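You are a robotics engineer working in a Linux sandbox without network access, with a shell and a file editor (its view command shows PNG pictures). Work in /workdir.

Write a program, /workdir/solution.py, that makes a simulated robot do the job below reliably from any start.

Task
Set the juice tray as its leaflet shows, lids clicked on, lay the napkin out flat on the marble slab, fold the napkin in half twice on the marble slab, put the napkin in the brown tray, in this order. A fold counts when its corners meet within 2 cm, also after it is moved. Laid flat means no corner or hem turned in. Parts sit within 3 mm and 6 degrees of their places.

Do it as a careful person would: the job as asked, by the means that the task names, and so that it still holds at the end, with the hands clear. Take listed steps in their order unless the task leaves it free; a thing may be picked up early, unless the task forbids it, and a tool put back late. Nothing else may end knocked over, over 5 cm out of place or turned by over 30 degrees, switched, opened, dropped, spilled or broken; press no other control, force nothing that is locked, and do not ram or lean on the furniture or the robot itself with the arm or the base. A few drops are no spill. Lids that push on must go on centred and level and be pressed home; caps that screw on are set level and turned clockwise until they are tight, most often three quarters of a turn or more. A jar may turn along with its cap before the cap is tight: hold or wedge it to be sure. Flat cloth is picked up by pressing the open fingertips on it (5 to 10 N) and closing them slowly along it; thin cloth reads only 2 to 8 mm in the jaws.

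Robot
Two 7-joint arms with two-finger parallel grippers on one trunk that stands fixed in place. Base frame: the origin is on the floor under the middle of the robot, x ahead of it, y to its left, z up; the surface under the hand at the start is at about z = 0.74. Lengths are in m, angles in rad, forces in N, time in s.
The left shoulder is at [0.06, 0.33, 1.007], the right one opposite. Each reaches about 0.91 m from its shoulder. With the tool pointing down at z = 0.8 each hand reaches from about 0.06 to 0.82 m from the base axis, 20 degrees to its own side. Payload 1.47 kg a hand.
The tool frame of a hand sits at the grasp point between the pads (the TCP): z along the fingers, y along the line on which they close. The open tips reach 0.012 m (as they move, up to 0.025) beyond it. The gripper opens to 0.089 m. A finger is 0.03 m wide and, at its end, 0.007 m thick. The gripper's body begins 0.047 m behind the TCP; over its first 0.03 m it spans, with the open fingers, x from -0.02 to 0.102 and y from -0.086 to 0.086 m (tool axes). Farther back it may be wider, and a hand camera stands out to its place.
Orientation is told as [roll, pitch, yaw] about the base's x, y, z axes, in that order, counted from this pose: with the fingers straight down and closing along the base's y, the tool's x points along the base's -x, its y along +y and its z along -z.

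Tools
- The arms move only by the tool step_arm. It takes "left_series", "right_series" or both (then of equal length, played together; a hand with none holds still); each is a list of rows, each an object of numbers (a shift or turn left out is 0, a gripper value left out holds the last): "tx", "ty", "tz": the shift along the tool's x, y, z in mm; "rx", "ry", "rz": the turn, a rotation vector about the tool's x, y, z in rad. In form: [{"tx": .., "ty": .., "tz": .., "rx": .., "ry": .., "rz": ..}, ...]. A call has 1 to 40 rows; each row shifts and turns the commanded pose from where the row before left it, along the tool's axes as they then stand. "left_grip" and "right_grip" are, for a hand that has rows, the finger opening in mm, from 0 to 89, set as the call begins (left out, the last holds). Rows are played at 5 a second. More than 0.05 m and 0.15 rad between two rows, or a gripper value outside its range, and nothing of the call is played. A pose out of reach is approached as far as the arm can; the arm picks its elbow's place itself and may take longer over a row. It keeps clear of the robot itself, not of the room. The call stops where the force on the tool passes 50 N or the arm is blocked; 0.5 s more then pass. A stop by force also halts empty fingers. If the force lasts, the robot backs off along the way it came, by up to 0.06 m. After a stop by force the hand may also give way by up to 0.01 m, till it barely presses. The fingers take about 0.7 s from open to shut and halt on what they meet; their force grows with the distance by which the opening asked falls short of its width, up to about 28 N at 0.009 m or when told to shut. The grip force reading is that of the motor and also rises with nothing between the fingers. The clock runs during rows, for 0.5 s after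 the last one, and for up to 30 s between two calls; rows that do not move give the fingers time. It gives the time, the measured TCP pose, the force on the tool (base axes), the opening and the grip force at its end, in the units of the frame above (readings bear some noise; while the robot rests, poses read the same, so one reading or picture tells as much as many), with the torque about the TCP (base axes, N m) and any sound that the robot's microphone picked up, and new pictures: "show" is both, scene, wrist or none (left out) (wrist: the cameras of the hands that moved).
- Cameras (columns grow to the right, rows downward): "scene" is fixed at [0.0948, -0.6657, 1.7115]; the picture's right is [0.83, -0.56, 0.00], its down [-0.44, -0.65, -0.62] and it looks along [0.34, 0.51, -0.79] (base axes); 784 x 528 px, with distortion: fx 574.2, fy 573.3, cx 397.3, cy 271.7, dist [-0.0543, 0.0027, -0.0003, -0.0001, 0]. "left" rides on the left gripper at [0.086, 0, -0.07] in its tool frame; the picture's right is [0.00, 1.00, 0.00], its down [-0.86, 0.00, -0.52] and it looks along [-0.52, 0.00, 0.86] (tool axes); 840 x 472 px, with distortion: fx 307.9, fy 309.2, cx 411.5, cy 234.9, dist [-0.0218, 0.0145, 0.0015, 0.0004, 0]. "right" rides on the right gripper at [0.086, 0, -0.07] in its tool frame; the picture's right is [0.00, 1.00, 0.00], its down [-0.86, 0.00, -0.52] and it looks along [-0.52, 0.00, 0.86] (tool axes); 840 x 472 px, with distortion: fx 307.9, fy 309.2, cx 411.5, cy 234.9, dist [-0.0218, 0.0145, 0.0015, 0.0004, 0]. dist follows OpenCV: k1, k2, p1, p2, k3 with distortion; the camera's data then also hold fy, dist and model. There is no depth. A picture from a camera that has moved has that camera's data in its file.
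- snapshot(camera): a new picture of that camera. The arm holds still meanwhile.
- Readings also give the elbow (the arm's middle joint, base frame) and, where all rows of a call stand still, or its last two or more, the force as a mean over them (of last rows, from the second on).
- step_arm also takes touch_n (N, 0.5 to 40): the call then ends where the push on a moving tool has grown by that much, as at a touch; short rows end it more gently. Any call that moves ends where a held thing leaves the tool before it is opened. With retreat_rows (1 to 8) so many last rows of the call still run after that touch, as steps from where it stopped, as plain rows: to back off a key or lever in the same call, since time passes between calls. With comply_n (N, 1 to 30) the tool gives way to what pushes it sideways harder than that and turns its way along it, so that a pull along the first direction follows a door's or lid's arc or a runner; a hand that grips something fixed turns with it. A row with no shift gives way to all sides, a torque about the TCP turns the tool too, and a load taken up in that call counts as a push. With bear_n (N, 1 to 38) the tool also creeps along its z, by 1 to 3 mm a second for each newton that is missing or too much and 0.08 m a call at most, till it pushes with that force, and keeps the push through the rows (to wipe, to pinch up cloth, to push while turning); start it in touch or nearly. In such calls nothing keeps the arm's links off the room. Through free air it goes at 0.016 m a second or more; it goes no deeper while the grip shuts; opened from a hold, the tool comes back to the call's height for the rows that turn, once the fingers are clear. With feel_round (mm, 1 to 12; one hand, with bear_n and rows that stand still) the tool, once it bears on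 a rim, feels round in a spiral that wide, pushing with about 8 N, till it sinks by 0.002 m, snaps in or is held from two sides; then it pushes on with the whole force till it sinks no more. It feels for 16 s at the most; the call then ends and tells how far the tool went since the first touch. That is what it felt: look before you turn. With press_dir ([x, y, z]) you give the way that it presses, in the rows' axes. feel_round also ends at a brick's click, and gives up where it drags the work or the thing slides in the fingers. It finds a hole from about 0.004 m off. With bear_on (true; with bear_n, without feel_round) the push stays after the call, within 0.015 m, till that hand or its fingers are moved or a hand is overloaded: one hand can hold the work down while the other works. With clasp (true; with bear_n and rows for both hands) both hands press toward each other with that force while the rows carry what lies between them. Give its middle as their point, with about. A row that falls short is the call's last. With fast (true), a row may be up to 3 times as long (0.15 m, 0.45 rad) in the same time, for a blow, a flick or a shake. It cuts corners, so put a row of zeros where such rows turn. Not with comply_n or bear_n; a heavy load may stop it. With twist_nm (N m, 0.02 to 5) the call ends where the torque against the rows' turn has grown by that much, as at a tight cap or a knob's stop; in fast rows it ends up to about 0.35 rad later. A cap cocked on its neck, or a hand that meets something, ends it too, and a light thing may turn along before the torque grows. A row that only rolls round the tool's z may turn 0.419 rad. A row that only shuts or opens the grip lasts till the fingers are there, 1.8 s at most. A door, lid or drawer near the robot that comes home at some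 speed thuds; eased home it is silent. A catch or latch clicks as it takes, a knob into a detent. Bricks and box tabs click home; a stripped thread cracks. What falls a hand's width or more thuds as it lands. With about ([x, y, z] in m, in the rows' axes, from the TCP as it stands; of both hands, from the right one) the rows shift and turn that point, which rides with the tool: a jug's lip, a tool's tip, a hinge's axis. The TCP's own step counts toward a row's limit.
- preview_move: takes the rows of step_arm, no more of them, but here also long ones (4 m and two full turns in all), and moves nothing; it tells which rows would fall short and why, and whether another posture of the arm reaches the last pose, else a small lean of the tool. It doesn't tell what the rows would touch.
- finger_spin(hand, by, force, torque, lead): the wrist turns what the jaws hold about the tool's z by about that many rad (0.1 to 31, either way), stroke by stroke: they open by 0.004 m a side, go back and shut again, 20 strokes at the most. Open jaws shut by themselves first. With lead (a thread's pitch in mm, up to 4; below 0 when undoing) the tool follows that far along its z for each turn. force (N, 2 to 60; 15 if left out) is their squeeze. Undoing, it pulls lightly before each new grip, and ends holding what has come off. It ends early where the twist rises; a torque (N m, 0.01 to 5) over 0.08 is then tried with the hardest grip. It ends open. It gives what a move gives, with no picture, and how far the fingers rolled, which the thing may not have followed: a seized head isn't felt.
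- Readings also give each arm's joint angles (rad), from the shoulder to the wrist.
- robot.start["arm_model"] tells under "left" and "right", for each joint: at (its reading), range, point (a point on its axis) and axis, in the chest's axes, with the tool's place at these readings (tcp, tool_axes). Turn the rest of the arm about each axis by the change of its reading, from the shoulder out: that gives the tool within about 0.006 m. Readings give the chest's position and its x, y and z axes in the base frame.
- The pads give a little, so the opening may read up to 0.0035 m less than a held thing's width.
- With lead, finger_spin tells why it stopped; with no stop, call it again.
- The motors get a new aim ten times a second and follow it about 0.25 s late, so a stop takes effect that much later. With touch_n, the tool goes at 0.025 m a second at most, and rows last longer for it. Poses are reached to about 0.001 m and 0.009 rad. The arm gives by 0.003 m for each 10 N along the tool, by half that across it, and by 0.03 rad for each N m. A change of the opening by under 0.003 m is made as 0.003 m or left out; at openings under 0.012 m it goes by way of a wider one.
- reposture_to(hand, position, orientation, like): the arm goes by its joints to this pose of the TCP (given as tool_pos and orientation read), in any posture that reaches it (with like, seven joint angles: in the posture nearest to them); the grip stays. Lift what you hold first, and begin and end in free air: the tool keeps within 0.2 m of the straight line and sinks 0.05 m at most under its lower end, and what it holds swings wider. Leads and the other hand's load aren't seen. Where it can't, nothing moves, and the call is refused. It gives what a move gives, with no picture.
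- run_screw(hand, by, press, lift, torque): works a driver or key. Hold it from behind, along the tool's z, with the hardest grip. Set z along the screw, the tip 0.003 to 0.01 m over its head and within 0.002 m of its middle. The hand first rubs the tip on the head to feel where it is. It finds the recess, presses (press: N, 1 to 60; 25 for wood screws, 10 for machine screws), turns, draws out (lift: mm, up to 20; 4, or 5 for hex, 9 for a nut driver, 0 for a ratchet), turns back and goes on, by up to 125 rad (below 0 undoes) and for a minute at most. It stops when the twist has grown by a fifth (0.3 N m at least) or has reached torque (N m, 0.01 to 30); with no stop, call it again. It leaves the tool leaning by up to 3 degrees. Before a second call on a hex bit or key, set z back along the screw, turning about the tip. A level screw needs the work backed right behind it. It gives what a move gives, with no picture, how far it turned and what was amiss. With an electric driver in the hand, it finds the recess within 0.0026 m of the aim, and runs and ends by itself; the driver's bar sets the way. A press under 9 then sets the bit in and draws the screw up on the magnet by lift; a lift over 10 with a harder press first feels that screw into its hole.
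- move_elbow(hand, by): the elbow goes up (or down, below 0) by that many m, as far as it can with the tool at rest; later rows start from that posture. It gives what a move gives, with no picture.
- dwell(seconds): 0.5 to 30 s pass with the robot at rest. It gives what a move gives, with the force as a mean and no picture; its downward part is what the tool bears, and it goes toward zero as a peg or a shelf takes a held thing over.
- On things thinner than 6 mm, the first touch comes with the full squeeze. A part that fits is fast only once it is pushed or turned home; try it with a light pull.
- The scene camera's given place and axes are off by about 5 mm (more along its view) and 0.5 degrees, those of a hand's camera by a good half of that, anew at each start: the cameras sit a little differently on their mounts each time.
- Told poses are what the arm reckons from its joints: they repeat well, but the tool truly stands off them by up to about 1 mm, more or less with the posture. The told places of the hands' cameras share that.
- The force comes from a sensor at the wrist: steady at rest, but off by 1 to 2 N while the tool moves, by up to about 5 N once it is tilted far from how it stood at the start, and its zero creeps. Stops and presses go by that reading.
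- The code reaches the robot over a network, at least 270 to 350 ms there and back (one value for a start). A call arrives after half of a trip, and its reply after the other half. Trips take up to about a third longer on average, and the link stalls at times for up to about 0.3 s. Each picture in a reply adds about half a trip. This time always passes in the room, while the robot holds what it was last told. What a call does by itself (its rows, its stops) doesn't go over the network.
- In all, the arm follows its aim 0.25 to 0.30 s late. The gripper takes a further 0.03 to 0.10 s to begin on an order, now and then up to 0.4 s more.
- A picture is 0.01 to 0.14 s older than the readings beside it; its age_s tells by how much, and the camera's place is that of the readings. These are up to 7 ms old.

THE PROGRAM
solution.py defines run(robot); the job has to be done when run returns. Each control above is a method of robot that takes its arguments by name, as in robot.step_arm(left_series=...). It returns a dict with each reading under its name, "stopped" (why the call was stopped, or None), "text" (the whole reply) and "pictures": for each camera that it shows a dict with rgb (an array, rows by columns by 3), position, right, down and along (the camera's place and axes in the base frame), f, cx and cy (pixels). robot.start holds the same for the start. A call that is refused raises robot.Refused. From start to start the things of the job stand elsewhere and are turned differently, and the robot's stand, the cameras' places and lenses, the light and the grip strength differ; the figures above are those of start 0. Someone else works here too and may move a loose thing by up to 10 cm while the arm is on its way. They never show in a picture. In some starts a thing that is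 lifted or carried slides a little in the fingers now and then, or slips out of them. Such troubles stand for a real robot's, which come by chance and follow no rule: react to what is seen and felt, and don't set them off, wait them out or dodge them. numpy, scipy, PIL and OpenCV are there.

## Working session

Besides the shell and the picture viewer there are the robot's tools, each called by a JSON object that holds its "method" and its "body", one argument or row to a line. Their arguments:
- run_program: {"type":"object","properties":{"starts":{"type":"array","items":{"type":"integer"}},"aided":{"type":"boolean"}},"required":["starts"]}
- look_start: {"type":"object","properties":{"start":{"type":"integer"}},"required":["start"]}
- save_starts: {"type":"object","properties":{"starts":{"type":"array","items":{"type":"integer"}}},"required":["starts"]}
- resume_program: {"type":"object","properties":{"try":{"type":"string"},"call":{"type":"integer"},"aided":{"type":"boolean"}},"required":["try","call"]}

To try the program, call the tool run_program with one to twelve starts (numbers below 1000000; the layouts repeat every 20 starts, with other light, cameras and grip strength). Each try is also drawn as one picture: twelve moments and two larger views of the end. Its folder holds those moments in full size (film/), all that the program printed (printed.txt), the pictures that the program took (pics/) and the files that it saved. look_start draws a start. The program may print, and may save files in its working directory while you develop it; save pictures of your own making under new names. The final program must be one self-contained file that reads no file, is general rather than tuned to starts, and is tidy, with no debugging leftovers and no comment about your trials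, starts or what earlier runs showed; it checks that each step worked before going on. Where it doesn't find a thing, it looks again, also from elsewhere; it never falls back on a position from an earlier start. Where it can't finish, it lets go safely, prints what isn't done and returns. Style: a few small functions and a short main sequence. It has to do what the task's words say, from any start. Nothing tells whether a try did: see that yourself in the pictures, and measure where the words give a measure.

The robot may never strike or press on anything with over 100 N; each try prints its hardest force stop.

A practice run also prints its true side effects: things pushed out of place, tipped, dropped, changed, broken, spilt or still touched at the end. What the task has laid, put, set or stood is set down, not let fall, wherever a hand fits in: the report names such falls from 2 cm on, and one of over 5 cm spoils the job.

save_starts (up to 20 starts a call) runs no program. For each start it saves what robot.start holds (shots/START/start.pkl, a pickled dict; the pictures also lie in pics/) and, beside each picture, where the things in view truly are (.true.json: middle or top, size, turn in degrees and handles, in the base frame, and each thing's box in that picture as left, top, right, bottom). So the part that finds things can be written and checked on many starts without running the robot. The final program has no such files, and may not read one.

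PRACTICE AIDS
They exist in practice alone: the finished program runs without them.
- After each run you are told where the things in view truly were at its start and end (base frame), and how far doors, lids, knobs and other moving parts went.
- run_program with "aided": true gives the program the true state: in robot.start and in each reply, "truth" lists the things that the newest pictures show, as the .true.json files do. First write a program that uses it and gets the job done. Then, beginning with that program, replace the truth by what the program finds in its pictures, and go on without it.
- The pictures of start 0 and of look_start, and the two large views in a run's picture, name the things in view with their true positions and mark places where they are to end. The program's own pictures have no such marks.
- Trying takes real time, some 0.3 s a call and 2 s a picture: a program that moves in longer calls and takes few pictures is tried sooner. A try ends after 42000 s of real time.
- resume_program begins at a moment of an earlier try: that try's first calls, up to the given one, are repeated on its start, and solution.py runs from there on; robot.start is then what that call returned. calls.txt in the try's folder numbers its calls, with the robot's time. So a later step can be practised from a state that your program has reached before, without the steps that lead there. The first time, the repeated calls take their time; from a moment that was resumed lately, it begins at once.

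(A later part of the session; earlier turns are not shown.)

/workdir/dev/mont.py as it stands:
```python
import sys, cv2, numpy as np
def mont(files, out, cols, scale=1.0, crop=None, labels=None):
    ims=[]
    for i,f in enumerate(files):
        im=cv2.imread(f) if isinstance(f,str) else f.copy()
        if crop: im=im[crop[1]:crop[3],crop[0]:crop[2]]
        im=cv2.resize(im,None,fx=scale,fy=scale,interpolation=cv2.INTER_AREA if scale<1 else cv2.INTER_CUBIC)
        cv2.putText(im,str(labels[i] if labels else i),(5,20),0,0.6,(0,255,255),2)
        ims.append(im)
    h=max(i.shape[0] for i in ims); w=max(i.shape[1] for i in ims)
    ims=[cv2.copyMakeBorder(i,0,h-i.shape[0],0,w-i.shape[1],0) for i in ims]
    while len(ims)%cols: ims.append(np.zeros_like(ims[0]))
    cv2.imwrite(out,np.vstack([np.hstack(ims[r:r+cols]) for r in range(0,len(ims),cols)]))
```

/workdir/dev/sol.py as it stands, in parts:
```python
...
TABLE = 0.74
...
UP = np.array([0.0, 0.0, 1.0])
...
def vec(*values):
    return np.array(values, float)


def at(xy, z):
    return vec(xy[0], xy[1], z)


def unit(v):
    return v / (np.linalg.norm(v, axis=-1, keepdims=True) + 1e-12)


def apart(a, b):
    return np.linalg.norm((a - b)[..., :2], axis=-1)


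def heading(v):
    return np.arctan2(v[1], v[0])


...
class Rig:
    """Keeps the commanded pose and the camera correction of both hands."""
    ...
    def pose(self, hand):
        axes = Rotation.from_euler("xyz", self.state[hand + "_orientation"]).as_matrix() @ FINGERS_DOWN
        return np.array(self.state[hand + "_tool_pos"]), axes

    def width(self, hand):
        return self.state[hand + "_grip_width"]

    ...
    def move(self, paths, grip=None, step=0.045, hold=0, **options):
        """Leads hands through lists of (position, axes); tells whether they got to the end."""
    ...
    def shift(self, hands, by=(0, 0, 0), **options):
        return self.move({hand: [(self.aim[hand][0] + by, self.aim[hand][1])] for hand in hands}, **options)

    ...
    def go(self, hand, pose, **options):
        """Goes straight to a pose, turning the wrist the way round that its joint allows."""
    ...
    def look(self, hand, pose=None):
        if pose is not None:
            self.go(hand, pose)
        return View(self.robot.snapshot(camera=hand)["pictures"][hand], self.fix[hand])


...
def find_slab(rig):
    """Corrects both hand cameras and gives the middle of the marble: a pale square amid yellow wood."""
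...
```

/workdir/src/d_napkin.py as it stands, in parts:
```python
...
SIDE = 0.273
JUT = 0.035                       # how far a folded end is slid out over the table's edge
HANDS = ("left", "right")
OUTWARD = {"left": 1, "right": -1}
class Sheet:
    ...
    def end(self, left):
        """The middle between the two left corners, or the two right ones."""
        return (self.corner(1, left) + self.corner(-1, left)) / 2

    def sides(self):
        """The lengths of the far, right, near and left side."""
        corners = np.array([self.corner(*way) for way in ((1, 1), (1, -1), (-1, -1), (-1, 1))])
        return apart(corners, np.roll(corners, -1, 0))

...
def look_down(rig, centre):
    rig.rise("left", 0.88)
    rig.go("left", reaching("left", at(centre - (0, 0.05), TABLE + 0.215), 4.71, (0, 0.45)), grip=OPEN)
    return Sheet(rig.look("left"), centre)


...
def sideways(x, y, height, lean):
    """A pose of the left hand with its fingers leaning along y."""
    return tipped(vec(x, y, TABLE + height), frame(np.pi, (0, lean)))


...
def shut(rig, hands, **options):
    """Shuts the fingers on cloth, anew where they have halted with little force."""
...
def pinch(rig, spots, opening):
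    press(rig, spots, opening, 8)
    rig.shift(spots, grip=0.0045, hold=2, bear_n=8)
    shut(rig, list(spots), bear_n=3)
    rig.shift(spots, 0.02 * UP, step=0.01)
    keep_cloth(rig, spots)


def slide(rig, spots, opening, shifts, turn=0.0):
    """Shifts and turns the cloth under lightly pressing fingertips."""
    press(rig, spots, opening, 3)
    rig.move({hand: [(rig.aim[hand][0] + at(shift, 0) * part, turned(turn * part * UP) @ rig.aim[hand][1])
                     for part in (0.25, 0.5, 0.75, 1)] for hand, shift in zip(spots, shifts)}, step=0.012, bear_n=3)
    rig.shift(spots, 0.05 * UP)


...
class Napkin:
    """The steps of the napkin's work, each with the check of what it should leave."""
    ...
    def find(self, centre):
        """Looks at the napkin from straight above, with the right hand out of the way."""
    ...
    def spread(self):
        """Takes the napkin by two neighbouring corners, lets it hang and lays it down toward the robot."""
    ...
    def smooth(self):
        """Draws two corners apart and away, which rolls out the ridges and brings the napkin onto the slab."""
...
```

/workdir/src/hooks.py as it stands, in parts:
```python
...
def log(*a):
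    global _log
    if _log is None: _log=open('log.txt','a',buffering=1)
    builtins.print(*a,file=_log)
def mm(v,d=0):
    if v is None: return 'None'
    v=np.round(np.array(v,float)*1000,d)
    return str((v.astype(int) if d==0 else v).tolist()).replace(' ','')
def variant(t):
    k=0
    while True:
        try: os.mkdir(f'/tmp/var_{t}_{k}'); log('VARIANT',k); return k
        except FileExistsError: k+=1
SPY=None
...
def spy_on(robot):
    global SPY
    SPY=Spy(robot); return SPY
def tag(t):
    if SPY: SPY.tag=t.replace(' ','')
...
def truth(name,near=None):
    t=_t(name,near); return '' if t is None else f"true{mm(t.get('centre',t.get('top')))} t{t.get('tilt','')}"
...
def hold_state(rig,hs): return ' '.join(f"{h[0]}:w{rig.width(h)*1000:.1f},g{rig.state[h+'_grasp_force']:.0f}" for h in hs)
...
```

```bash
cd /workdir/dev; cat nv.py; cat n1.py | head -40; ls ../runs/044_start11 | head -80 | tr '\n' ' '
```

```text
# nv.py 'run:picglob,...' cols [scale] -> top views of the napkin
from n1 import *
ims=[];ls=[]
for spec in sys.argv[1].split(','):
    r,g=spec.split(':')
    for d in sorted(glob.glob('/workdir/runs/'+r+('' if 'start' in r else '*')),key=lambda d:int(d.split('start')[1])):
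      for gg in g.split('+'):
        for fn in sorted(glob.glob(d+'/*'+gg+'*.pkl')):
            p=loadpic(fn); v=View(p,np.zeros(6)); s=Sheet(v,v.origin[:2]); s=Sheet(v,s.middle); h=int(sys.argv[4]) if len(sys.argv)>4 else 175
            im=np.clip(s.top-8,0,255).astype(np.uint8)[...,::-1].copy()
            for t in p['truth'] or []:
                if t['name']=='napkin':
                    for c in t['own_corners']: cv2.circle(im,tuple(((np.array(c[:2])-s.points[0,0,:2])*1000)[::-1].astype(int).tolist()),2,(0,0,255),-1)
            ims.append(im[360-h:360+h,360-h:360+h][::-1,::-1].copy()); ls.append(d.split('start')[1]+' '+fn.split('/')[-1][2:-4])
mont(ims,'m1.png',int(sys.argv[2]),float(sys.argv[3]) if len(sys.argv)>3 else 1.0,labels=ls)
import sys,glob,pickle,json,os
import sol
from sol import *
from mont import mont
def loadpic(fn):
    p=pickle.load(open(fn,'rb')); p['rgb']=cv2.imdecode(p['rgb'],1)[...,::-1].copy(); return p
def tru(i):
    th={}
    for c in ['scene','left','right']:
        for t in json.load(open(f'/workdir/shots/{i}/pics/000_{c}.true.json'))['things']: th[t['name']]=t
    return th
def marble(run,h='l'): return [View(loadpic(f),np.zeros(6)) for f in sorted(glob.glob(f'/workdir/runs/{run}/*_{h}_marble.pkl'))]
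RUNS={int(d.split('start')[1])%20:os.path.basename(d) for d in sorted(glob.glob('/workdir/runs/03[89]*')+glob.glob('/workdir/runs/040*'))}
if __name__=='__main__':
    ims=[];ls=[]
    for k,run in sorted(RUNS.items()):
        th=tru(k); S=np.array(th['marble slab']['top'][:2] if 'top' in th['marble slab'] else th['marble slab']['centre'][:2])
        nap=[t for n,t in th.items() if 'napkin' in n][0]
        if k==0: print(nap)
        vs=marble(run,'l')+marble(run,'r')
        pts=lattice(S+(-0.2,-0.25),S+(0.45,0.3),0.002,TABLE+0.005)
        top=np.nan_to_num(mosaic(vs,pts)).astype(np.uint8)[...,::-1].copy()
        for i,c in enumerate(nap['own_corners']):
            q=((np.array(c[:2])-pts[0,0,:2])/0.002)[::-1]; cv2.circle(top,tuple(q.astype(int)),2,(0,0,255),-1)
        ims.append(top[::-1,::-1].copy()); ls.append(k)
    mont(ims,'m1.png',5,1.0,labels=ls)
calls.log calls.txt film film.png log.txt p001_l_marble.pkl p002_l_marble.pkl p003_l_marble.pkl p004_l_marble.pkl p005_l_marble.pkl p006_r_marble.pkl p007_r_marble.pkl p008_r_marble.pkl p009_r_marble.pkl p010_r_marble.pkl p011_r_survey.pkl p012_r_survey.pkl p013_r_survey.pkl p014_r_survey.pkl p015_r_overmiddlering.pkl p016_r_overshaker.pkl p017_r_nearshaker.pkl p018_r_overshaker.pkl p019_r_overnearring.pkl p020_r_overorangecup.pkl p021_r_nearorangecup.pkl p022_r_overorangecup.pkl p023_r_overfarring.pkl p024_r_overgreencup.pkl p025_r_neargreencup.pkl p026_r_overgreencup.pkl p027_r_overorangecup.pkl p028_r_overorangelid.pkl p029_r_nearorangelid.pkl p030_r_overorangelid.pkl p031_r_overgreencup.pkl p032_r_overgreenlid.pkl p033_r_neargreenlid.pkl p034_r_overgreenlid.pkl p035_r_overorangelid.pkl p036_r_overfirststraw.pkl p037_r_nearfirststraw.pkl p038_r_overfirststraw.pkl p039_r_overgreenlid.pkl p040_r_oversecondstraw.pkl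 p041_r_nearsecondstraw.pkl p042_r_oversecondstraw.pkl p043_l_edge.pkl p044_l_edge.pkl p045_r_second.pkl p046_l_lay_flat.pkl p047_l_lay_flat.pkl p048_l_lay_flat.pkl p049_l_lay_flat.pkl p050_l_lay_flat.pkl p051_l_fold_once.pkl p052_r_second.pkl p053_l_lay_flat.pkl p054_l_lay_flat.pkl p055_l_lay_flat.pkl p056_r_second.pkl p057_l_lay_flat.pkl p058_l_lay_flat.pkl p059_r_second.pkl p060_l_lay_flat.pkl p061_l_lay_flat.pkl p062_r_second.pkl p063_l_lay_flat.pkl p064_l_lay_flat.pkl p065_r_second.pkl p066_l_lay_flat.pkl p067_l_lay_flat.pkl p068_r_second.pkl p069_l_lay_flat.pkl p070_l_lay_flat.pkl pics printed.txt solution.py 
```

```bash
cd /workdir/dev; python nv.py 044:fold_once 4 1.1 170; ls ../runs/044_start11/film | head -20; grep -A14 "pic p050" ../runs/044_start11/calls.log | cut -c1-200;  grep -A14 "pic p049" ../runs/044_start13/calls.log | cut -c1-200
```

```text
00_0s.png
01_41s.png
02_68s.png
03_126s.png
04_178s.png
05_258s.png
06_318s.png
07_445s.png
08_614s.png
09_802s.png
10_891s.png
11_1008s.png
[259] pic p050_l_lay_flat
[260] t=513  |l [455,277,834] F[0.8, -0.9, -0.2] w60.0 g0   W1788
[261] t=516  |r [464,68,834] F[0.2, 0.0, -0.6] w60.0 g0   W1794
[262] t=518  |l [454,277,767] F[0.6, -1.1, -0.1] w60.0 g0 |r [464,68,768] F[-0.6, -0.4, 0.1] w60.0 g0   W1799
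[263] t=520 bear_n=8 |l [455,277,762] F[-0.5, -1.2, 7.3] w60.3 g2 |r [464,69,763] F[-0.7, -1.0, 7.8] w60.3 g2   W1811
[264] t=522 bear_n=8 |l [456,276,766] F[2.3, -2.0, 7.1] w4.8 g0 |r [464,71,767] F[-0.7, 1.5, 7.2] w4.8 g0   W1837
[265] t=524  |l [456,276,766] F[0.8, -1.6, 7.7] w2.1 g28 |r [465,71,766] F[-0.9, 0.4, 8.7] w2.1 g28   W1860
[266] t=526  |l [453,276,782] F[0.7, -3.5, -0.3] w2.1 g28 |r [464,68,781] F[-0.6, 2.1, -0.1] w2.1 g28   W1878
[267] t=529  |l [581,281,902] F[0.5, -4.2, -0.6] w2.1 g28 |r [581,72,903] F[-0.4, 2.4, -0.4] w2.1 g27   W1921
[268] t=534  |l [372,280,777] F[1.0, -3.2, -0.3] w2.1 g28 FLIP[-0.5, -0.2, 0.8, 3.0, 0.1, -0.1, 1.8] |r [368,72,776] F[-0.3, 2.0, 0.2] w2.1 g28   W1966
[269] t=535  |l [372,280,777] F[1.0, -1.3, -0.2] w20.1 g0 FLIP[-0.5, -0.2, 0.8, 3.0, 0.1, -0.1, 1.8] |r [367,71,776] F[-0.5, 0.3, 0.1] w20.4 g0   W1977
[270] t=538  |l [381,282,965] F[0.8, -1.3, -0.2] w20.1 g0 |r [380,72,965] F[-0.5, -0.6, -0.2] w20.1 g0   W1987
[271] t=542 reposture_to  |r [360,-274,1050] F[-0.5, -0.1, 0.4] w20.1 g0   W1991
[272] t=543 reposture_to  |l [464,176,1000] F[0.5, -0.9, -0.1] w20.1 g0   W1994
[273] t=544  |l [464,176,1000] F[0.9, -0.9, -0.4] w20.1 g0   W1996
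[254] pic p049_l_lay_flat
[255] t=496  |l [464,281,834] F[0.2, 0.0, -0.2] w59.5 g0   W1613
[256] t=500  |r [462,70,834] F[0.4, 0.8, -0.5] w60.0 g0   W1620
[257] t=502  |l [464,282,767] F[0.1, 0.4, -0.1] w59.5 g0 |r [461,71,768] F[0.0, 0.7, -0.1] w60.0 g0   W1624
[258] t=504 bear_n=8 |l [465,281,762] F[-2.3, 0.4, 9.3] w60.7 g2 |r [462,73,762] F[-0.4, -0.5, 7.9] w60.7 g2   W1637
[259] t=507 bear_n=8 |l [466,281,766] F[-0.7, -0.4, 7.9] w3.2 g4 |r [463,73,766] F[1.1, 0.4, 8.0] w2.9 g2   W1672
[260] t=513  |l [466,281,766] F[-0.8, -0.4, 7.9] w3.2 g4 |r [463,73,766] F[1.2, 1.0, 7.9] w1.9 g23   W1753
[261] t=514 bear_n=3 |l [465,281,766] F[0.9, -0.2, 3.2] w6.5 g0   W1775
[262] t=516  |l [465,281,766] F[0.0, 0.1, 3.6] w1.9 g20   W1794
[263] t=518  |l [464,280,784] F[0.4, 0.3, -0.2] w1.9 g20 |r [461,71,779] F[0.4, 0.6, -0.2] w1.9 g23   W1817
[264] t=521  |l [579,281,902] F[-0.1, 0.3, -0.4] w1.9 g19 |r [580,71,905] F[0.5, 0.7, -0.7] w1.9 g22   W1849
[265] t=526  |l [372,280,777] F[0.1, -0.1, -0.2] w1.9 g20 FLIP[-0.5, -0.2, 0.8, 3.0, 0.2, -0.1, 1.7] |r [367,71,776] F[0.1, 0.3, -0.2] w1.9 g22   W1903
[266] t=528  |l [371,280,777] F[0.0, 0.0, -0.2] w19.9 g0 FLIP[-0.5, -0.2, 0.8, 3.0, 0.2, -0.1, 1.7] |r [367,71,775] F[0.2, 0.3, 0.1] w19.9 g0   W1923
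[267] t=531  |l [380,281,965] F[-0.2, 0.4, -0.7] w19.9 g0 |r [380,71,966] F[0.5, 0.9, -0.6] w19.9 g0   W1933
[268] t=534 reposture_to  |r [360,-274,1050] F[0.4, 0.7, -0.4] w19.9 g0   W1938
```

View /workdir/dev/m1.png

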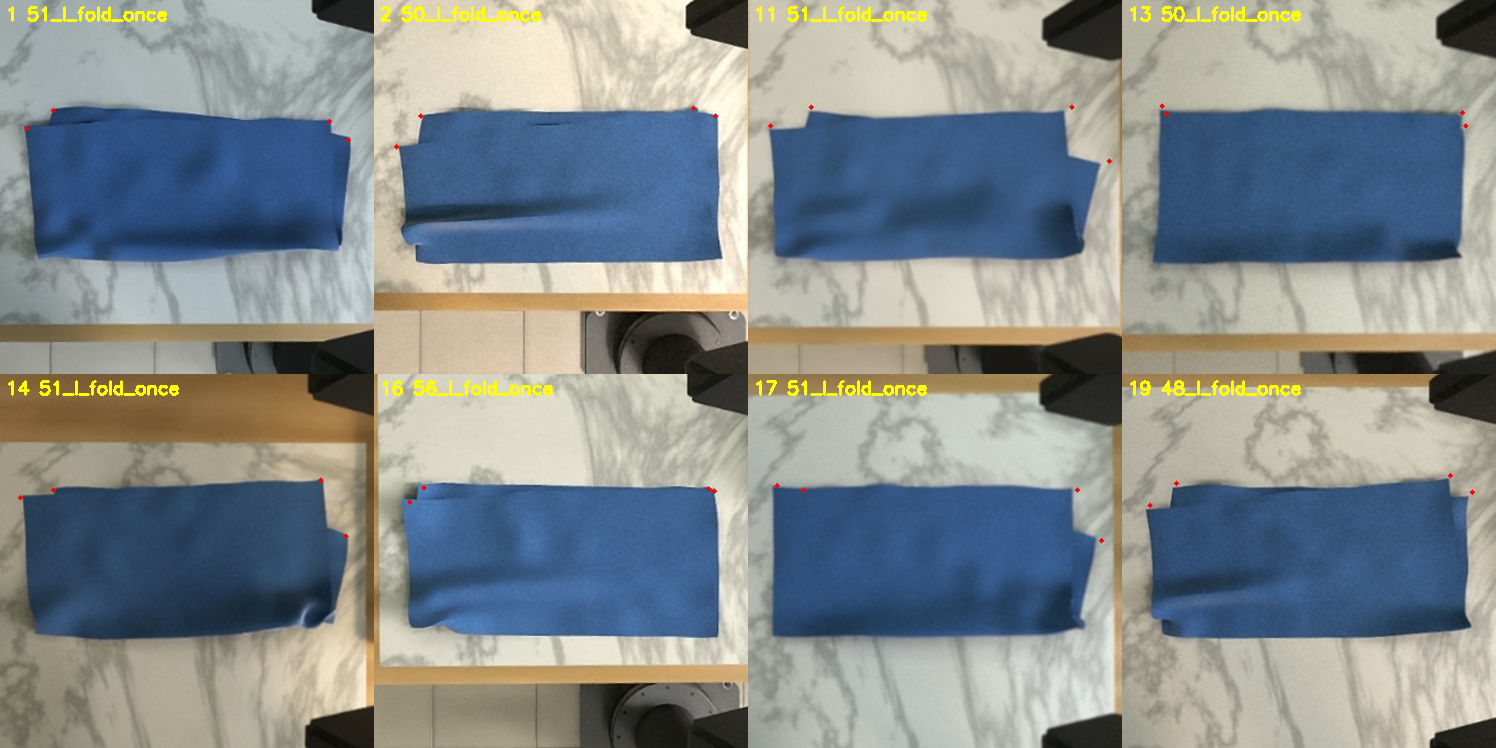

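```bash
cd /workdir/runs; for s in 1 2 11 13 14 16 17 19; do n=$(grep -B1 "STEP fold_once" 044_start$s/log.txt | grep SHEET | head -1); g=$(grep "SHEET.*fold_once" 044_start$s/log.txt | head -1 | sed 's/.*gaps//'); echo "== $s $g $(echo $n | sed 's/.*mid//')"; k=$(echo $n | sed 's/^\[\([0-9]*\)\].*/\1/'); awk -v k=$k -F'[][]' '$2>k+4 && $2<k+14' 044_start$s/calls.log | grep -v -e repos -e "w20" -e "w19" -e pic| sed 's/FLIP\[[^]]*\]//g; s/ t=[0-9]*//; s/ *W[0-9]*$//; s/bear_n=//; s/, /,/g' | cut -c1-110; done
```

```text
== 1  [24,29]  [461,265] size [273,276] ang -0.04 area 0.975 sides [266,265,264,264] | open 0.99 top 7 [[604,402,1],[594,131,1],[321,137,1],[334,404,2]]
[265] 8 |l [470,371,766] F[-1.4,-1.5,9.1] w4.4 g0 |r [460,164,767] F[-0.3,0.1,8.0] w4.8 g0
[266]  |l [471,371,766] F[-0.6,-1.5,8.6] w2.1 g28 |r [460,163,767] F[0.7,0.8,6.8] w2.3 g28
[267]  |l [468,371,782] F[-0.6,-1.4,0.3] w2.1 g28 |r [459,162,782] F[0.0,1.3,-0.2] w2.3 g28
[268]  |l [580,376,904] F[-0.6,-0.8,0.3] w2.1 g28 |r [577,164,903] F[-0.5,0.6,-0.2] w2.1 g28
[269]  |l [372,377,778] F[-0.3,-0.6,0.6] w2.1 g28  |r [367,168,775] F[-0.3,1.2,-0.2] w2.1 g28
== 2  [21,36]  [507,272] size [275,277] ang 0.04 area 0.984 sides [265,269,269,267] | open 1.0 top 6 [[641,416,1],[651,146,1],[379,128,3],[370,398,6]]
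[255] 8 |l [506,376,766] F[-0.2,-1.9,8.7] w4.9 g0 |r [515,168,766] F[-0.3,1.1,7.7] w4.9 g2
[256]  |l [506,376,766] F[-0.8,-1.7,8.5] w2.4 g28 |r [514,168,766] F[-0.6,1.5,7.9] w1.9 g28
[257]  |l [504,376,781] F[-0.3,-2.6,-0.5] w1.9 g28 |r [514,166,780] F[-0.5,2.3,0.0] w1.9 g28
[258]  |l [597,377,904] F[-0.3,-3.3,-0.2] w1.9 g28 |r [593,163,904] F[-0.4,3.4,-0.3] w1.9 g28
[259]  |l [387,378,778] F[-0.2,-2.4,-0.3] w2.4 g28  |r [386,166,775] F[0.1,2.2,0.0] w1.9 g28
== 11  [41,60]  [458,173] size [275,275] ang 0.05 area 0.972 sides [264,262,266,265] | open 1.0 top 8 [[590,319,1],[605,46,1],[329,25,1],[318,298,1]]
[264] 8 |l [456,276,766] F[2.3,-2.0,7.1] w4.8 g0 |r [464,71,767] F[-0.7,1.5,7.2] w4.8 g0
[265]  |l [456,276,766] F[0.8,-1.6,7.7] w2.1 g28 |r [465,71,766] F[-0.9,0.4,8.7] w2.1 g28
[266]  |l [453,276,782] F[0.7,-3.5,-0.3] w2.1 g28 |r [464,68,781] F[-0.6,2.1,-0.1] w2.1 g28
[267]  |l [581,281,902] F[0.5,-4.2,-0.6] w2.1 g28 |r [581,72,903] F[-0.4,2.4,-0.4] w2.1 g27
[268]  |l [372,280,777] F[1.0,-3.2,-0.3] w2.1 g28  |r [368,72,776] F[-0.3,2.0,0.2] w2.1 g28
== 13  [8,13]  [462,177] size [274,275] ang 0.0 area 0.982 sides [264,267,267,269] | open 1.0 top 6 [[603,309,1],[600,38,1],[328,40,5],[328,310,3]]
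[259] 8 |l [466,281,766] F[-0.7,-0.4,7.9] w3.2 g4 |r [463,73,766] F[1.1,0.4,8.0] w2.9 g2
[260]  |l [466,281,766] F[-0.8,-0.4,7.9] w3.2 g4 |r [463,73,766] F[1.2,1.0,7.9] w1.9 g23
[261] 3 |l [465,281,766] F[0.9,-0.2,3.2] w6.5 g0
[262]  |l [465,281,766] F[0.0,0.1,3.6] w1.9 g20
[263]  |l [464,280,784] F[0.4,0.3,-0.2] w1.9 g20 |r [461,71,779] F[0.4,0.6,-0.2] w1.9 g23
[264]  |l [579,281,902] F[-0.1,0.3,-0.4] w1.9 g19 |r [580,71,905] F[0.5,0.7,-0.7] w1.9 g22
[265]  |l [372,280,777] F[0.1,-0.1,-0.2] w1.9 g20  |r [367,71,776] F[0.1,0.3,-0.2] w1.9 g22
== 14  [31,56]  [365,271] size [274,275] ang -0.01 area 0.973 sides [264,266,269,265] | open 0.99 top 10 [[506,411,1],[504,138,1],[232,135,4],[238,404,10]]
[275] 8 |l [372,379,766] F[-0.1,-0.1,6.7] w4.8 g0 |r [366,169,767] F[-0.4,0.7,8.1] w3.2 g19
[276]  |l [371,379,766] F[-0.6,-1.1,7.1] w2.0 g28 |r [366,169,767] F[-0.1,-0.3,7.7] w3.2 g28
[277]  |l [370,378,783] F[0.0,0.0,-0.4] w2.0 g28 |r [364,167,782] F[-0.5,0.0,-0.7] w3.2 g28
[278]  |l [580,380,905] F[-0.2,-0.1,-0.4] w2.0 g27 |r [577,165,904] F[-0.5,-0.3,-0.7] w3.2 g28
[279]  |l [373,381,778] F[0.0,0.0,0.2] w2.0 g28  |r [368,169,776] F[-0.1,0.0,-0.7] w2.3 g28
== 16  [5,19]  [514,220] size [272,275] ang 0.04 area 0.971 sides [265,269,261,266] | open 0.99 top 10 [[646,364,1],[655,93,1],[381,84,2],[377,351,1]]
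[278] 8 |l [513,324,766] F[-0.4,0.1,6.9] w3.1 g8 |r [521,120,768] F[-1.2,0.2,8.2] w8.3 g11
[279]  |l [512,324,766] F[-0.3,-0.2,6.5] w3.1 g8 |r [521,120,771] F[-1.2,0.3,11.4] w4.4 g28
[280] 3 |l [512,325,767] F[0.8,-0.3,3.1] w6.5 g0
[281]  |l [511,325,766] F[0.2,-0.6,3.5] w2.1 g25
[282]  |l [511,325,784] F[0.0,-1.9,-0.2] w2.1 g24 |r [519,118,781] F[-1.0,1.4,-0.9] w2.1 g28
[283]  |l [599,329,902] F[-0.4,-2.8,0.3] w2.1 g25 |r [597,120,904] F[-0.8,2.8,-0.8] w2.1 g28
[284]  |l [389,330,776] F[0.0,-2.8,0.1] w2.1 g24  |r [386,122,776] F[-1.0,1.8,0.6] w2.1 g27
== 17  [24,51]  [411,220] size [277,275] ang -0.02 area 0.978 sides [265,269,268,268] | open 0.99 top 8 [[554,355,1],[547,84,1],[273,84,6],[282,355,6]]
[263] 8 |l [418,326,767] F[-1.2,0.5,8.9] w4.4 g0 |r [412,116,766] F[-0.7,-0.1,7.4] w4.4 g0
[264]  |l [418,326,766] F[-1.2,0.2,8.1] w1.9 g28 |r [412,116,766] F[-0.6,-0.4,7.0] w1.9 g28
[265]  |l [416,326,783] F[-0.4,0.0,-0.3] w1.9 g28 |r [410,115,782] F[-0.4,-0.6,-0.3] w1.9 g28
[266]  |l [580,329,903] F[-0.3,0.2,-0.1] w1.9 g28 |r [579,118,903] F[-0.5,-0.9,-0.1] w1.9 g27
[267]  |l [372,330,778] F[-0.3,0.1,0.1] w1.9 g28  |r [367,118,775] F[-0.6,-0.6,-0.1] w1.9 g28
== 19  [25,31]  [412,237] size [275,274] ang -0.07 area 0.974 sides [268,268,262,267] | open 0.98 top 13 [[561,366,1],[541,93,1],[271,113,13],[290,375,5]]
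[254] 8 |l [424,339,766] F[0.2,-2.1,7.7] w2.9 g4 |r [406,133,767] F[0.5,0.7,7.9] w4.3 g0
[255]  |l [424,339,766] F[0.3,-2.1,7.7] w2.9 g4 |r [406,134,767] F[0.1,0.1,7.6] w1.9 g28
[256] 3 |l [423,340,766] F[0.8,-0.5,3.0] w7.7 g0
[257]  |l [422,339,766] F[0.1,-0.5,3.5] w2.4 g19
[258]  |l [422,339,786] F[0.2,-0.6,0.2] w2.4 g20 |r [404,132,782] F[0.3,0.5,0.5] w1.9 g28
[259]  |l [580,330,903] F[0.2,-1.4,0.3] w2.4 g19 |r [578,120,904] F[0.2,1.5,0.4] w1.9 g28
[260]  |l [372,330,777] F[0.0,-1.4,0.5] w2.4 g20  |r [368,121,776] F[0.5,2.4,0.5] w1.9 g28
```

```bash
cd /workdir/dev; python nv.py 044_start0:p046+p047+p048+p049+p050,044_start7:p047+p048+p049+p050+p051,044_start8:p046+p047+p048+p049+p050,044_start4:p045+p046+p047+p048+p049 5 0.85 175
```

```text
(no output)
```

View /workdir/dev/m1.png

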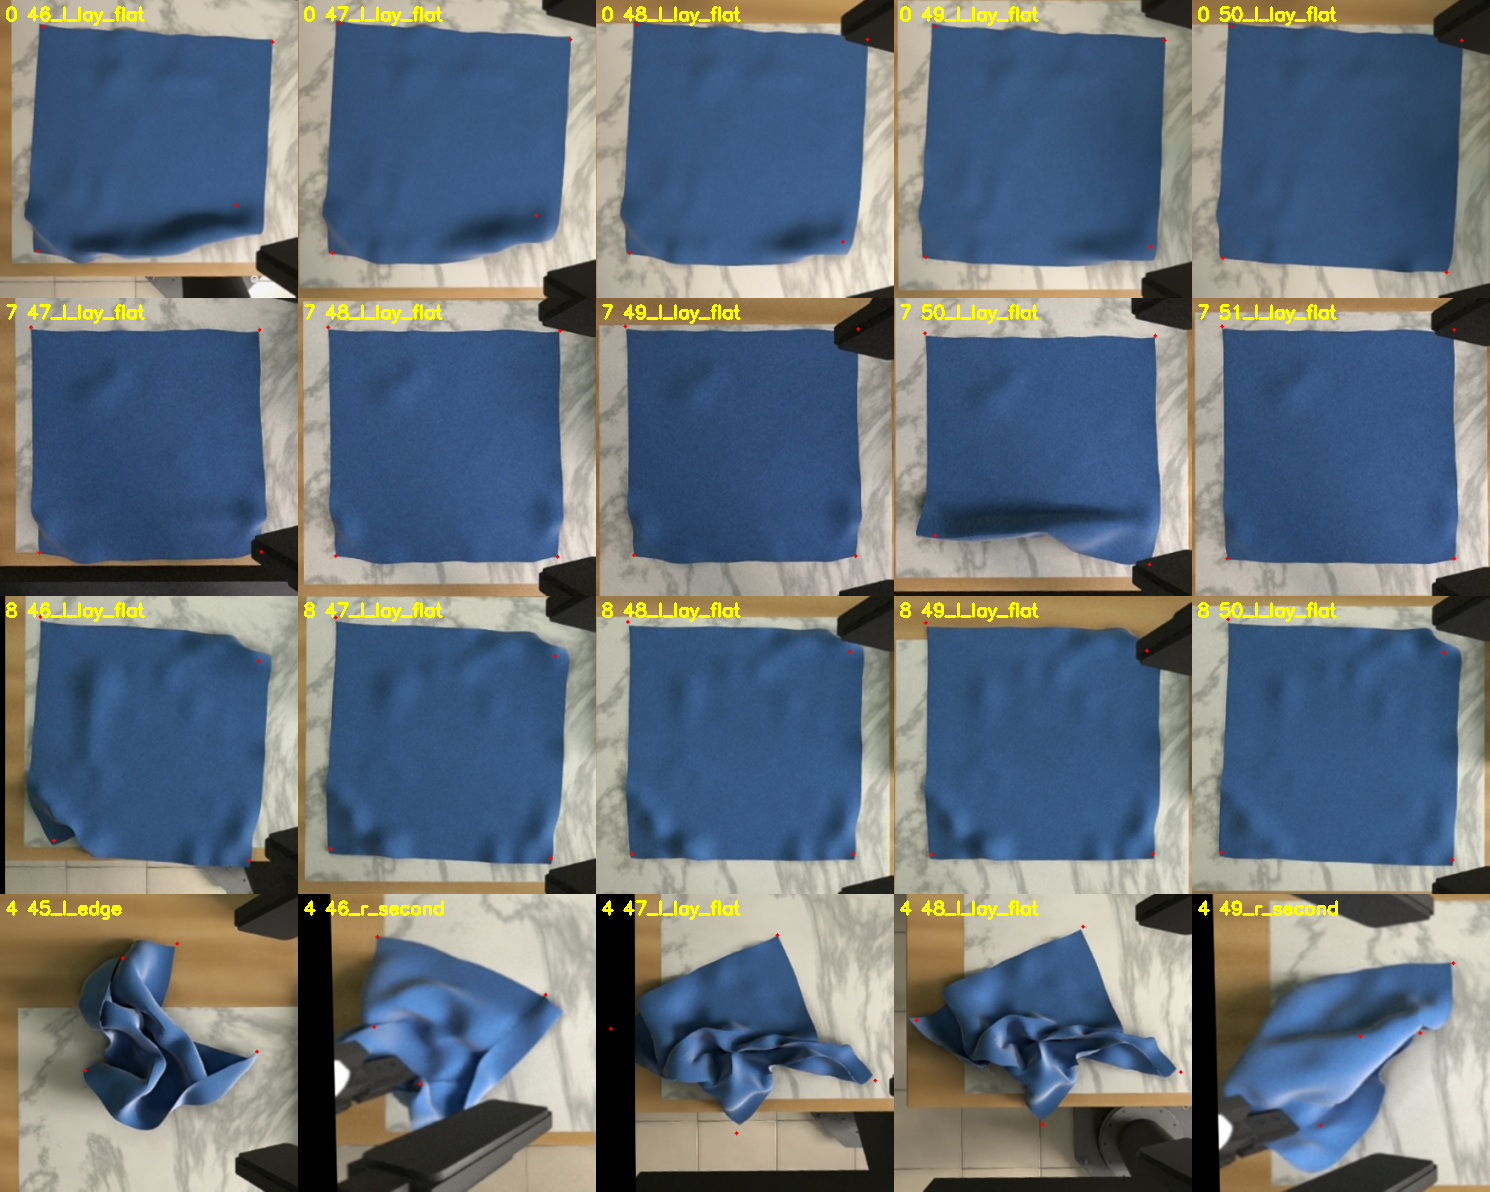

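```bash
cd /workdir; cat src/b_see.py; cat src/build.py
```

```text
# ---------------------------------------------------------------- seeing

class View:
    """A hand camera's picture, with its told pose corrected by fix (shift, rotation vector)."""

    def __init__(self, picture, fix):
        told = np.array([picture["right"], picture["down"], picture["along"]]).T
        self.picture, self.rgb = picture, picture["rgb"]
        self.origin = np.array(picture["position"]) + told @ fix[:3]
        self.axes = told @ turned(fix[3:])
        self.lens = np.array([[picture["f"], 0, picture["cx"]], [0, picture["fy"], picture["cy"]], [0, 0, 1]])
        self.dist = np.array(picture["dist"], float)

    def pixels(self, points):
        x, y, depth = np.moveaxis((points - self.origin) @ self.axes, -1, 0).astype(np.float32)
        x, y = x / np.maximum(depth, 1e-3), y / np.maximum(depth, 1e-3)
        k1, k2, p1, p2, k3 = self.dist.tolist()
        (fx, _, cx), (_, fy, cy) = self.lens[:2].tolist()
        r2 = np.minimum(x * x + y * y, 4)
        gain = 1 + r2 * (k1 + r2 * (k2 + r2 * k3)) + 2 * p1 * y + 2 * p2 * x
        return np.stack([(x * gain + p2 * r2) * fx + cx, (y * gain + p1 * r2) * fy + cy], -1)

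    def shows(self, pixels, rows=1.0):
        height, width = self.rgb.shape[:2]
        return ((pixels > 2) & (pixels < (width - 3, rows * height - 3))).all(-1)

    def on_table(self, pixels):
        flat = cv2.undistortPoints(np.array(pixels, float).reshape(-1, 1, 2), self.lens, self.dist)[:, 0]
        rays = np.c_[flat, np.ones(len(flat))] @ self.axes.T
        return self.origin[:2] + rays[:, :2] * ((TABLE - self.origin[2]) / rays[:, 2:])

    def colours(self, points):
        """The colours at a table of points, and which of them lie in the picture above the fingers."""
        pixels = self.pixels(points)
        return cv2.remap(self.rgb, pixels, None, cv2.INTER_LINEAR) + 1.0, self.shows(pixels, 0.6)

    @cached_property
    def edges(self):
        """For each pixel, how clear an edge lies there, as a vector at twice the angle of its normal."""
        smooth = cv2.GaussianBlur(np.log(self.rgb.astype(np.float32) + 25), (0, 0), 0.8)
        gx, gy = (cv2.Sobel(smooth, -1, *order, scale=0.125) for order in ((1, 0), (0, 1)))
        energy = (gx * gx + gy * gy).sum(-1)
        doubled = np.dstack([(gx * gx - gy * gy).sum(-1), 2 * (gx * gy).sum(-1)])
        return doubled / (0.6 * energy + 1.2 * cv2.GaussianBlur(energy, (0, 0), 3) + 4e-4)[..., None]

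    def posed(self, shape, bases, axis=UP, front=None):
        """A shape's strokes at each of the bases; a round thing turns its front to the camera."""
        side = unit(np.cross(axis, self.origin - bases if front is None else front))
        frames = np.stack(np.broadcast_arrays(np.cross(side, axis), side, axis), -2)
        return (shape.reshape(-1, 3) @ frames + bases[:, None]).reshape(len(bases), -1, 2, 3)

    def match(self, shape, bases, **pose):
        """For each base, how well the picture's edges follow the shape, and how much of it is in view."""
        ends = self.pixels(self.posed(shape, bases, **pose))
        middle, run = (ends[:, :, 0] + ends[:, :, 1]) / 2, ends[:, :, 1] - ends[:, :, 0]
        edge, x, y = cv2.remap(self.edges, middle, None, cv2.INTER_LINEAR), run[..., 0], run[..., 1]
        along = (edge[..., 0] * (y * y - x * x) - edge[..., 1] * 2 * x * y) / (x * x + y * y + 1e-6)
        return along.mean(1), self.shows(middle).mean(1)


def line(start, end, count):
    """Short strokes, as pairs of points, spread from start to end."""
    knots = np.linspace(start, end, count + 1)
    return np.stack([0.6 * knots[:-1] + 0.4 * knots[1:], 0.4 * knots[:-1] + 0.6 * knots[1:]], 1)


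def wound(strokes):
    """Strokes in m from strokes given as radius (mm), height (mm) and angle from the front."""
    radius, height, angle = np.moveaxis(strokes, -1, 0)
    return np.stack([radius * np.cos(angle), radius * np.sin(angle), height], -1) / 1000


def circle(radius, height, count, span=np.pi):
    return wound(line((radius, height, -span), (radius, height, span), count))


def arc(radius, height, count):
    return circle(radius, height, count, 1.25)


def flanks(low, high, count):
    return np.concatenate([wound(line((*low, angle), (*high, angle), count)) for angle in (-1.45, 1.45)])


def scan(views, shape, points, **pose):
    """The points of a lattice where a shape fits the views best, each with its score, the best first."""
    total = seen = 0
    for view in views:
        fit, shown = np.array([view.match(shape, row, **pose) for row in points]).swapaxes(0, 1)
        total, seen = total + ndimage.maximum_filter(fit, 3), seen + shown
    total = ndimage.gaussian_filter(total / np.maximum(seen, min(len(views), 2)), 0.6)
    peaks = total == ndimage.maximum_filter(total, 15)
    return sorted(zip(total[peaks], points[peaks]), key=lambda peak: -peak[0])[:8]


def refine(views, shape, base, reach, **pose):
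    """The best fit of a shape within reach of base, and its score."""
    for half, step in ((reach, 0.0007), (0.001, 0.0002)):
        points = lattice(base - half, base + half, step, base[2]).reshape(-1, 3)
        fit, seen = np.sum([view.match(shape, points, **pose) for view in views], 0)
        scores = fit / np.maximum(seen, 1)
        base = points[scores.argmax()]
    return base, scores.max()


def veins(view, points):
    """The marble's pattern seen from straight above, and where it is seen."""
    top, seen = view.colours(points)
    steep = apart(points, view.origin) < 1.15 * (view.origin[2] - TABLE)
    pale = (top.min(-1) > 0.72 * top.max(-1)) & (top.mean(-1) > 50) & seen & steep
    grey = np.log(top.mean(-1))
    pattern = cv2.GaussianBlur(grey, (0, 0), 1.3) - cv2.GaussianBlur(grey, (0, 0), 6)
    return np.clip(128 + 900 * pattern, 0, 255).astype(np.uint8), ndimage.binary_erosion(pale, iterations=14)


def same_spots(views, points):
    """Spots of the marble that two views share: the views' numbers and the pixels in each."""
    maps = [veins(view, points) for view in views]
    for i, j in zip(*np.triu_indices(len(views), 1)):
        (first, seen), (second, also) = maps[i], maps[j]
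        spots = cv2.goodFeaturesToTrack(first, 120, 0.03, 9, mask=(seen & also).astype(np.uint8), blockSize=11)
        if spots is not None:
            found = cv2.calcOpticalFlowPyrLK(first, second, spots, None, winSize=(31, 31), maxLevel=2)[0]
            back = cv2.calcOpticalFlowPyrLK(second, first, found, None, winSize=(31, 31), maxLevel=2)[0]
            good = np.linalg.norm(back - spots, axis=-1) < 0.5
            if good.any():
                yield i, j, views[i].pixels(lookup(points, spots[good])), views[j].pixels(lookup(points, found[good]))


def fit_mount(pictures, centre):
    """The correction of a camera's mount that makes its pictures of the marble agree."""
    def misfit(fix, pairs):
        views = [View(picture, fix) for picture in pictures]
        gaps = [(views[i].on_table(a) - views[j].on_table(b)).ravel() for i, j, a, b in pairs]
        return 1000 * np.concatenate(gaps + [fix * np.repeat([0.08, 0.05], 3)] * 100)

    fix, points = np.zeros(6), lattice(centre - 0.22, centre + 0.22, 0.001, TABLE)
    for _ in range(3):
        pairs = list(same_spots([View(picture, fix) for picture in pictures], points))
        fix = least_squares(misfit, fix, args=(pairs,), loss="soft_l1", f_scale=0.4, x_scale=0.003).x
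    log('   mount', mm(fix, 1), 'n', sum(len(p[2]) for p in pairs), 'res', round(np.median(np.abs(misfit(fix, pairs))), 2))  #D
    return fix


def calibrate(rig, hand, centre):
    """Corrects a hand's camera by turning it over the marble; gives the corrected views."""
    rig.reposture(hand, at(centre, 1.0), 2.1)
    rig.shift([hand], grip=OPEN)
    tag('marble')  #D
    pictures = [rig.look(hand, (at(centre, z), frame(bearing(hand, centre) + turn))).picture
                for z, turn in ((1.0, 2.1), (1.0, 4.2), (0.92, 5.2), (0.92, 3.1), (0.92, 1.0))]
    rig.fix[hand] = fit_mount(pictures, centre)
    rig.park(hand)
    return [View(picture, rig.fix[hand]) for picture in pictures]


def mosaic(views, points):
    """The median colour that the views show at the points of a lattice; grey where none shows them."""
    colours, seen = (np.array(each) for each in zip(*[view.colours(points) for view in views]))
    return np.ma.median(np.ma.array(colours, mask=np.repeat(~seen[..., None], 3, -1)), 0).filled(np.nan)


def find_slab(rig):
    """Corrects both hand cameras and gives the middle of the marble: a pale square amid yellow wood."""
    for centre in (vec(0.42, 0.17), vec(0.38, 0.06), vec(0.34, 0.24)):
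        views = calibrate(rig, "left", centre) + calibrate(rig, "right", centre)
        score, middle = pale_square(views, centre)
        log('   slab', round(score, 2), mm(middle))  #D
        if score > 0.3:
            return middle
    raise Trouble("the marble slab was not found")


def pale_square(views, centre):
    points = lattice(centre - 0.36, centre + 0.38, 0.002, TABLE)
    top = mosaic(views, points)
    pale = np.nan_to_num(np.clip((np.log(top[..., 2] / top[..., 0]) + 0.35) / 0.25, -1, 1))
    inside = np.maximum(*np.meshgrid(abs(np.arange(-90, 91)) - 82.5, abs(np.arange(-92, 93)) - 85, indexing="ij"))
    border = -np.sign(inside) * (abs(inside) < 7)
    fit = cv2.filter2D(pale, -1, border / abs(border).sum(), borderType=cv2.BORDER_CONSTANT)
    return fit.max(), points.reshape(-1, 3)[fit.argmax(), :2]
# build.py dev [extra main file] | final
import sys,glob,re
mode=sys.argv[1]; fs=sorted(glob.glob('/workdir/src/[a-z]_*.py'))
src='\n\n\n'.join(open(f).read().strip('\n') for f in fs)+'\n'
if mode=='final':
    src='\n'.join(l for l in src.split('\n') if not l.rstrip().endswith('#D')).replace('#F ','')
else:
    src=src.replace('\nTABLE = 0.74','\n'+open('/workdir/src/hooks.py').read()+'\nTABLE = 0.74',1)
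    if len(sys.argv)>2: src+='\n\n'+open(sys.argv[2]).read()
open('/workdir/dev/sol.py','w').write(src)
if mode!='lib': open('/workdir/solution.py','w').write(src)
compile(src,'solution.py','exec'); print('built',mode,len(src.split('\n')),'lines')
```

```bash
cd /workdir; python - <<'E'
import re
p='src/d_napkin.py'; s=open(p).read()
s=s.replace('at(centre - (0, 0.05), TABLE + 0.215), 4.71, (0, 0.45))','at(centre - (0, 0.085), TABLE + 0.25), 4.71, (0, 0.45))')
open(p,'w').write(s)
E
cat > dev/x_f.py <<'E'
def corners():
    return np.array(SPY.truth['napkin'][0]['own_corners'])

def flatten(n):
    for k in range(7):
        log('STEP', 'lay_flat')
        if n.sheet.share > 0.72: n.smooth()
        else: n.spread()
        tag('lay_flat'); n.find(n.slab)
        if n.sheet.sides().min() > SIDE - 0.02 and n.sheet.share > 0.96 and apart(n.sheet.middle, n.slab) < 0.04: return True

def pinch_trials(n, k):
    rig = n.rig
    T = [(0.06, 0.028), (0.04, 0.028), (0.08, 0.028), (0.06, 0.012), (0.05, 0.05), (0.07, 0.018)]
    for opening, inset in T[k % 6:] + T[:k % 6]:
        log('STEP', 'pinch')
        across = unit(n.sheet.end(1) - n.sheet.end(-1))
        spots = {hand: (n.sheet.end(side) - inset * side * across, heading(-side * across)) for hand, side in OUTWARD.items()}
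        try: pinch(rig, spots, opening)
        except Slipped: log('NOTE missed')
        tag(f'pinch{opening*1000:.0f}_{inset*1000:.0f}')
        rig.look('left'); rig.look('right')
        c = corners(); o = ''
        for hand, side in OUTWARD.items():
            two = c[np.argsort(-side * c[:, 1])[:2]]; two = two[np.argsort(-two[:, 0])]
            o += f" {hand[0]} w{rig.width(hand)*1000:.1f} {mm(abs((two[:, :2] - rig.pose(hand)[0][:2]) @ vec(across[1], -across[0])))}"
        log('NOTE', mm([opening, inset]), o)
        rig.shift(HANDS, -0.018 * UP, step=0.01)
        rig.shift(HANDS, hold=3, bear_n=6)
        rig.shift(HANDS, grip=opening + 0.004, hold=3, bear_n=6)
        rig.shift(HANDS, 0.06 * UP)
        tag('undone'); n.find(n.slab)
        if n.sheet.share < 0.955: n.smooth(); n.find(n.slab)

def page_trial(n, k):
    rig = n.rig
    for _ in range(2):
        sheet = n.sheet
        log('STEP', 'jut')
        spot = sheet.end(-1) + min(SIDE - 0.06, n.edge - 0.03 - sheet.end(-1)[1]) * sheet.axes[1]
        goal = vec(max(n.slab[0], 0.41), n.edge + JUT - SIDE + apart(spot, sheet.end(-1)))
        slide(rig, {"left": (spot, sheet.angle - np.pi / 2)}, 0.085, [goal - spot], -sheet.angle)
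        tag('jut'); n.find(vec(goal[0], n.edge - 0.1))
        if abs(n.sheet.end(-1)[1] + SIDE - n.edge - JUT) < 0.008 and abs(n.sheet.angle) < 0.04: break
    log('STEP', 'page')
    start = vec(n.sheet.end(1)[0], n.edge + 0.008)
    goal = vec(n.sheet.end(-1)[0], 2 * n.sheet.end(-1)[1] + SIDE - 0.003 - start[1])
    rig.go("left", sideways(start[0], start[1] + 0.05, 0.1, -0.6))
    rig.move({"left": [sideways(start[0], start[1] + 0.045, -0.005, -1.55), sideways(*start, -0.002, -1.55)]}, grip=0.06)
    rig.shift(["left"], grip=0.012, hold=1)
    shut(rig, ["left"])
    top = (0.04, 0.075, 0.11)[k % 3]
    log('NOTE', hold_state(rig, ['left']), 'top', top)
    way = ((0.02, 0.02, -1.2), (0.12, 0.67 * top, -0.8), (0.3, top, -0.3), (0.55, top, 0.15), (0.8, 0.67 * top, 0.55), (0.95, 0.027, 0.8), (1, 0.015, 0.9))
    poses = [sideways(*(start + part * (goal - start)), height, lean) for part, height, lean in way]
    tag('paging')
    for part in (poses[:3], poses[3:5], poses[5:]):
        rig.move({"left": part}, step=0.02)
        rig.robot.snapshot(camera='scene'); log('NOTE', mm(corners() - (0, 0, TABLE)))
    rig.shift(["left"], grip=0.012, hold=2)
    rig.move({"left": [sideways(*(goal - (0, 0.035)), 0.018, 0.9), sideways(*(goal - (0, 0.05)), 0.1, 0.3)]}, step=0.015)
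    tag('paged'); n.find(goal + (0, 0.04))

def run(robot):
    robot = spy_on(robot); rig = Rig(robot)
    slab = find_slab(rig)
    n = Napkin(rig, slab, slab + (0.08, -0.31))
    if not flatten(n): return
    k = variant('f45')
    (pinch_trials if k % 2 else page_trial)(n, k // 2)
E
python src/build.py dev dev/x_f.py
```

```text
built dev 1174 lines
```

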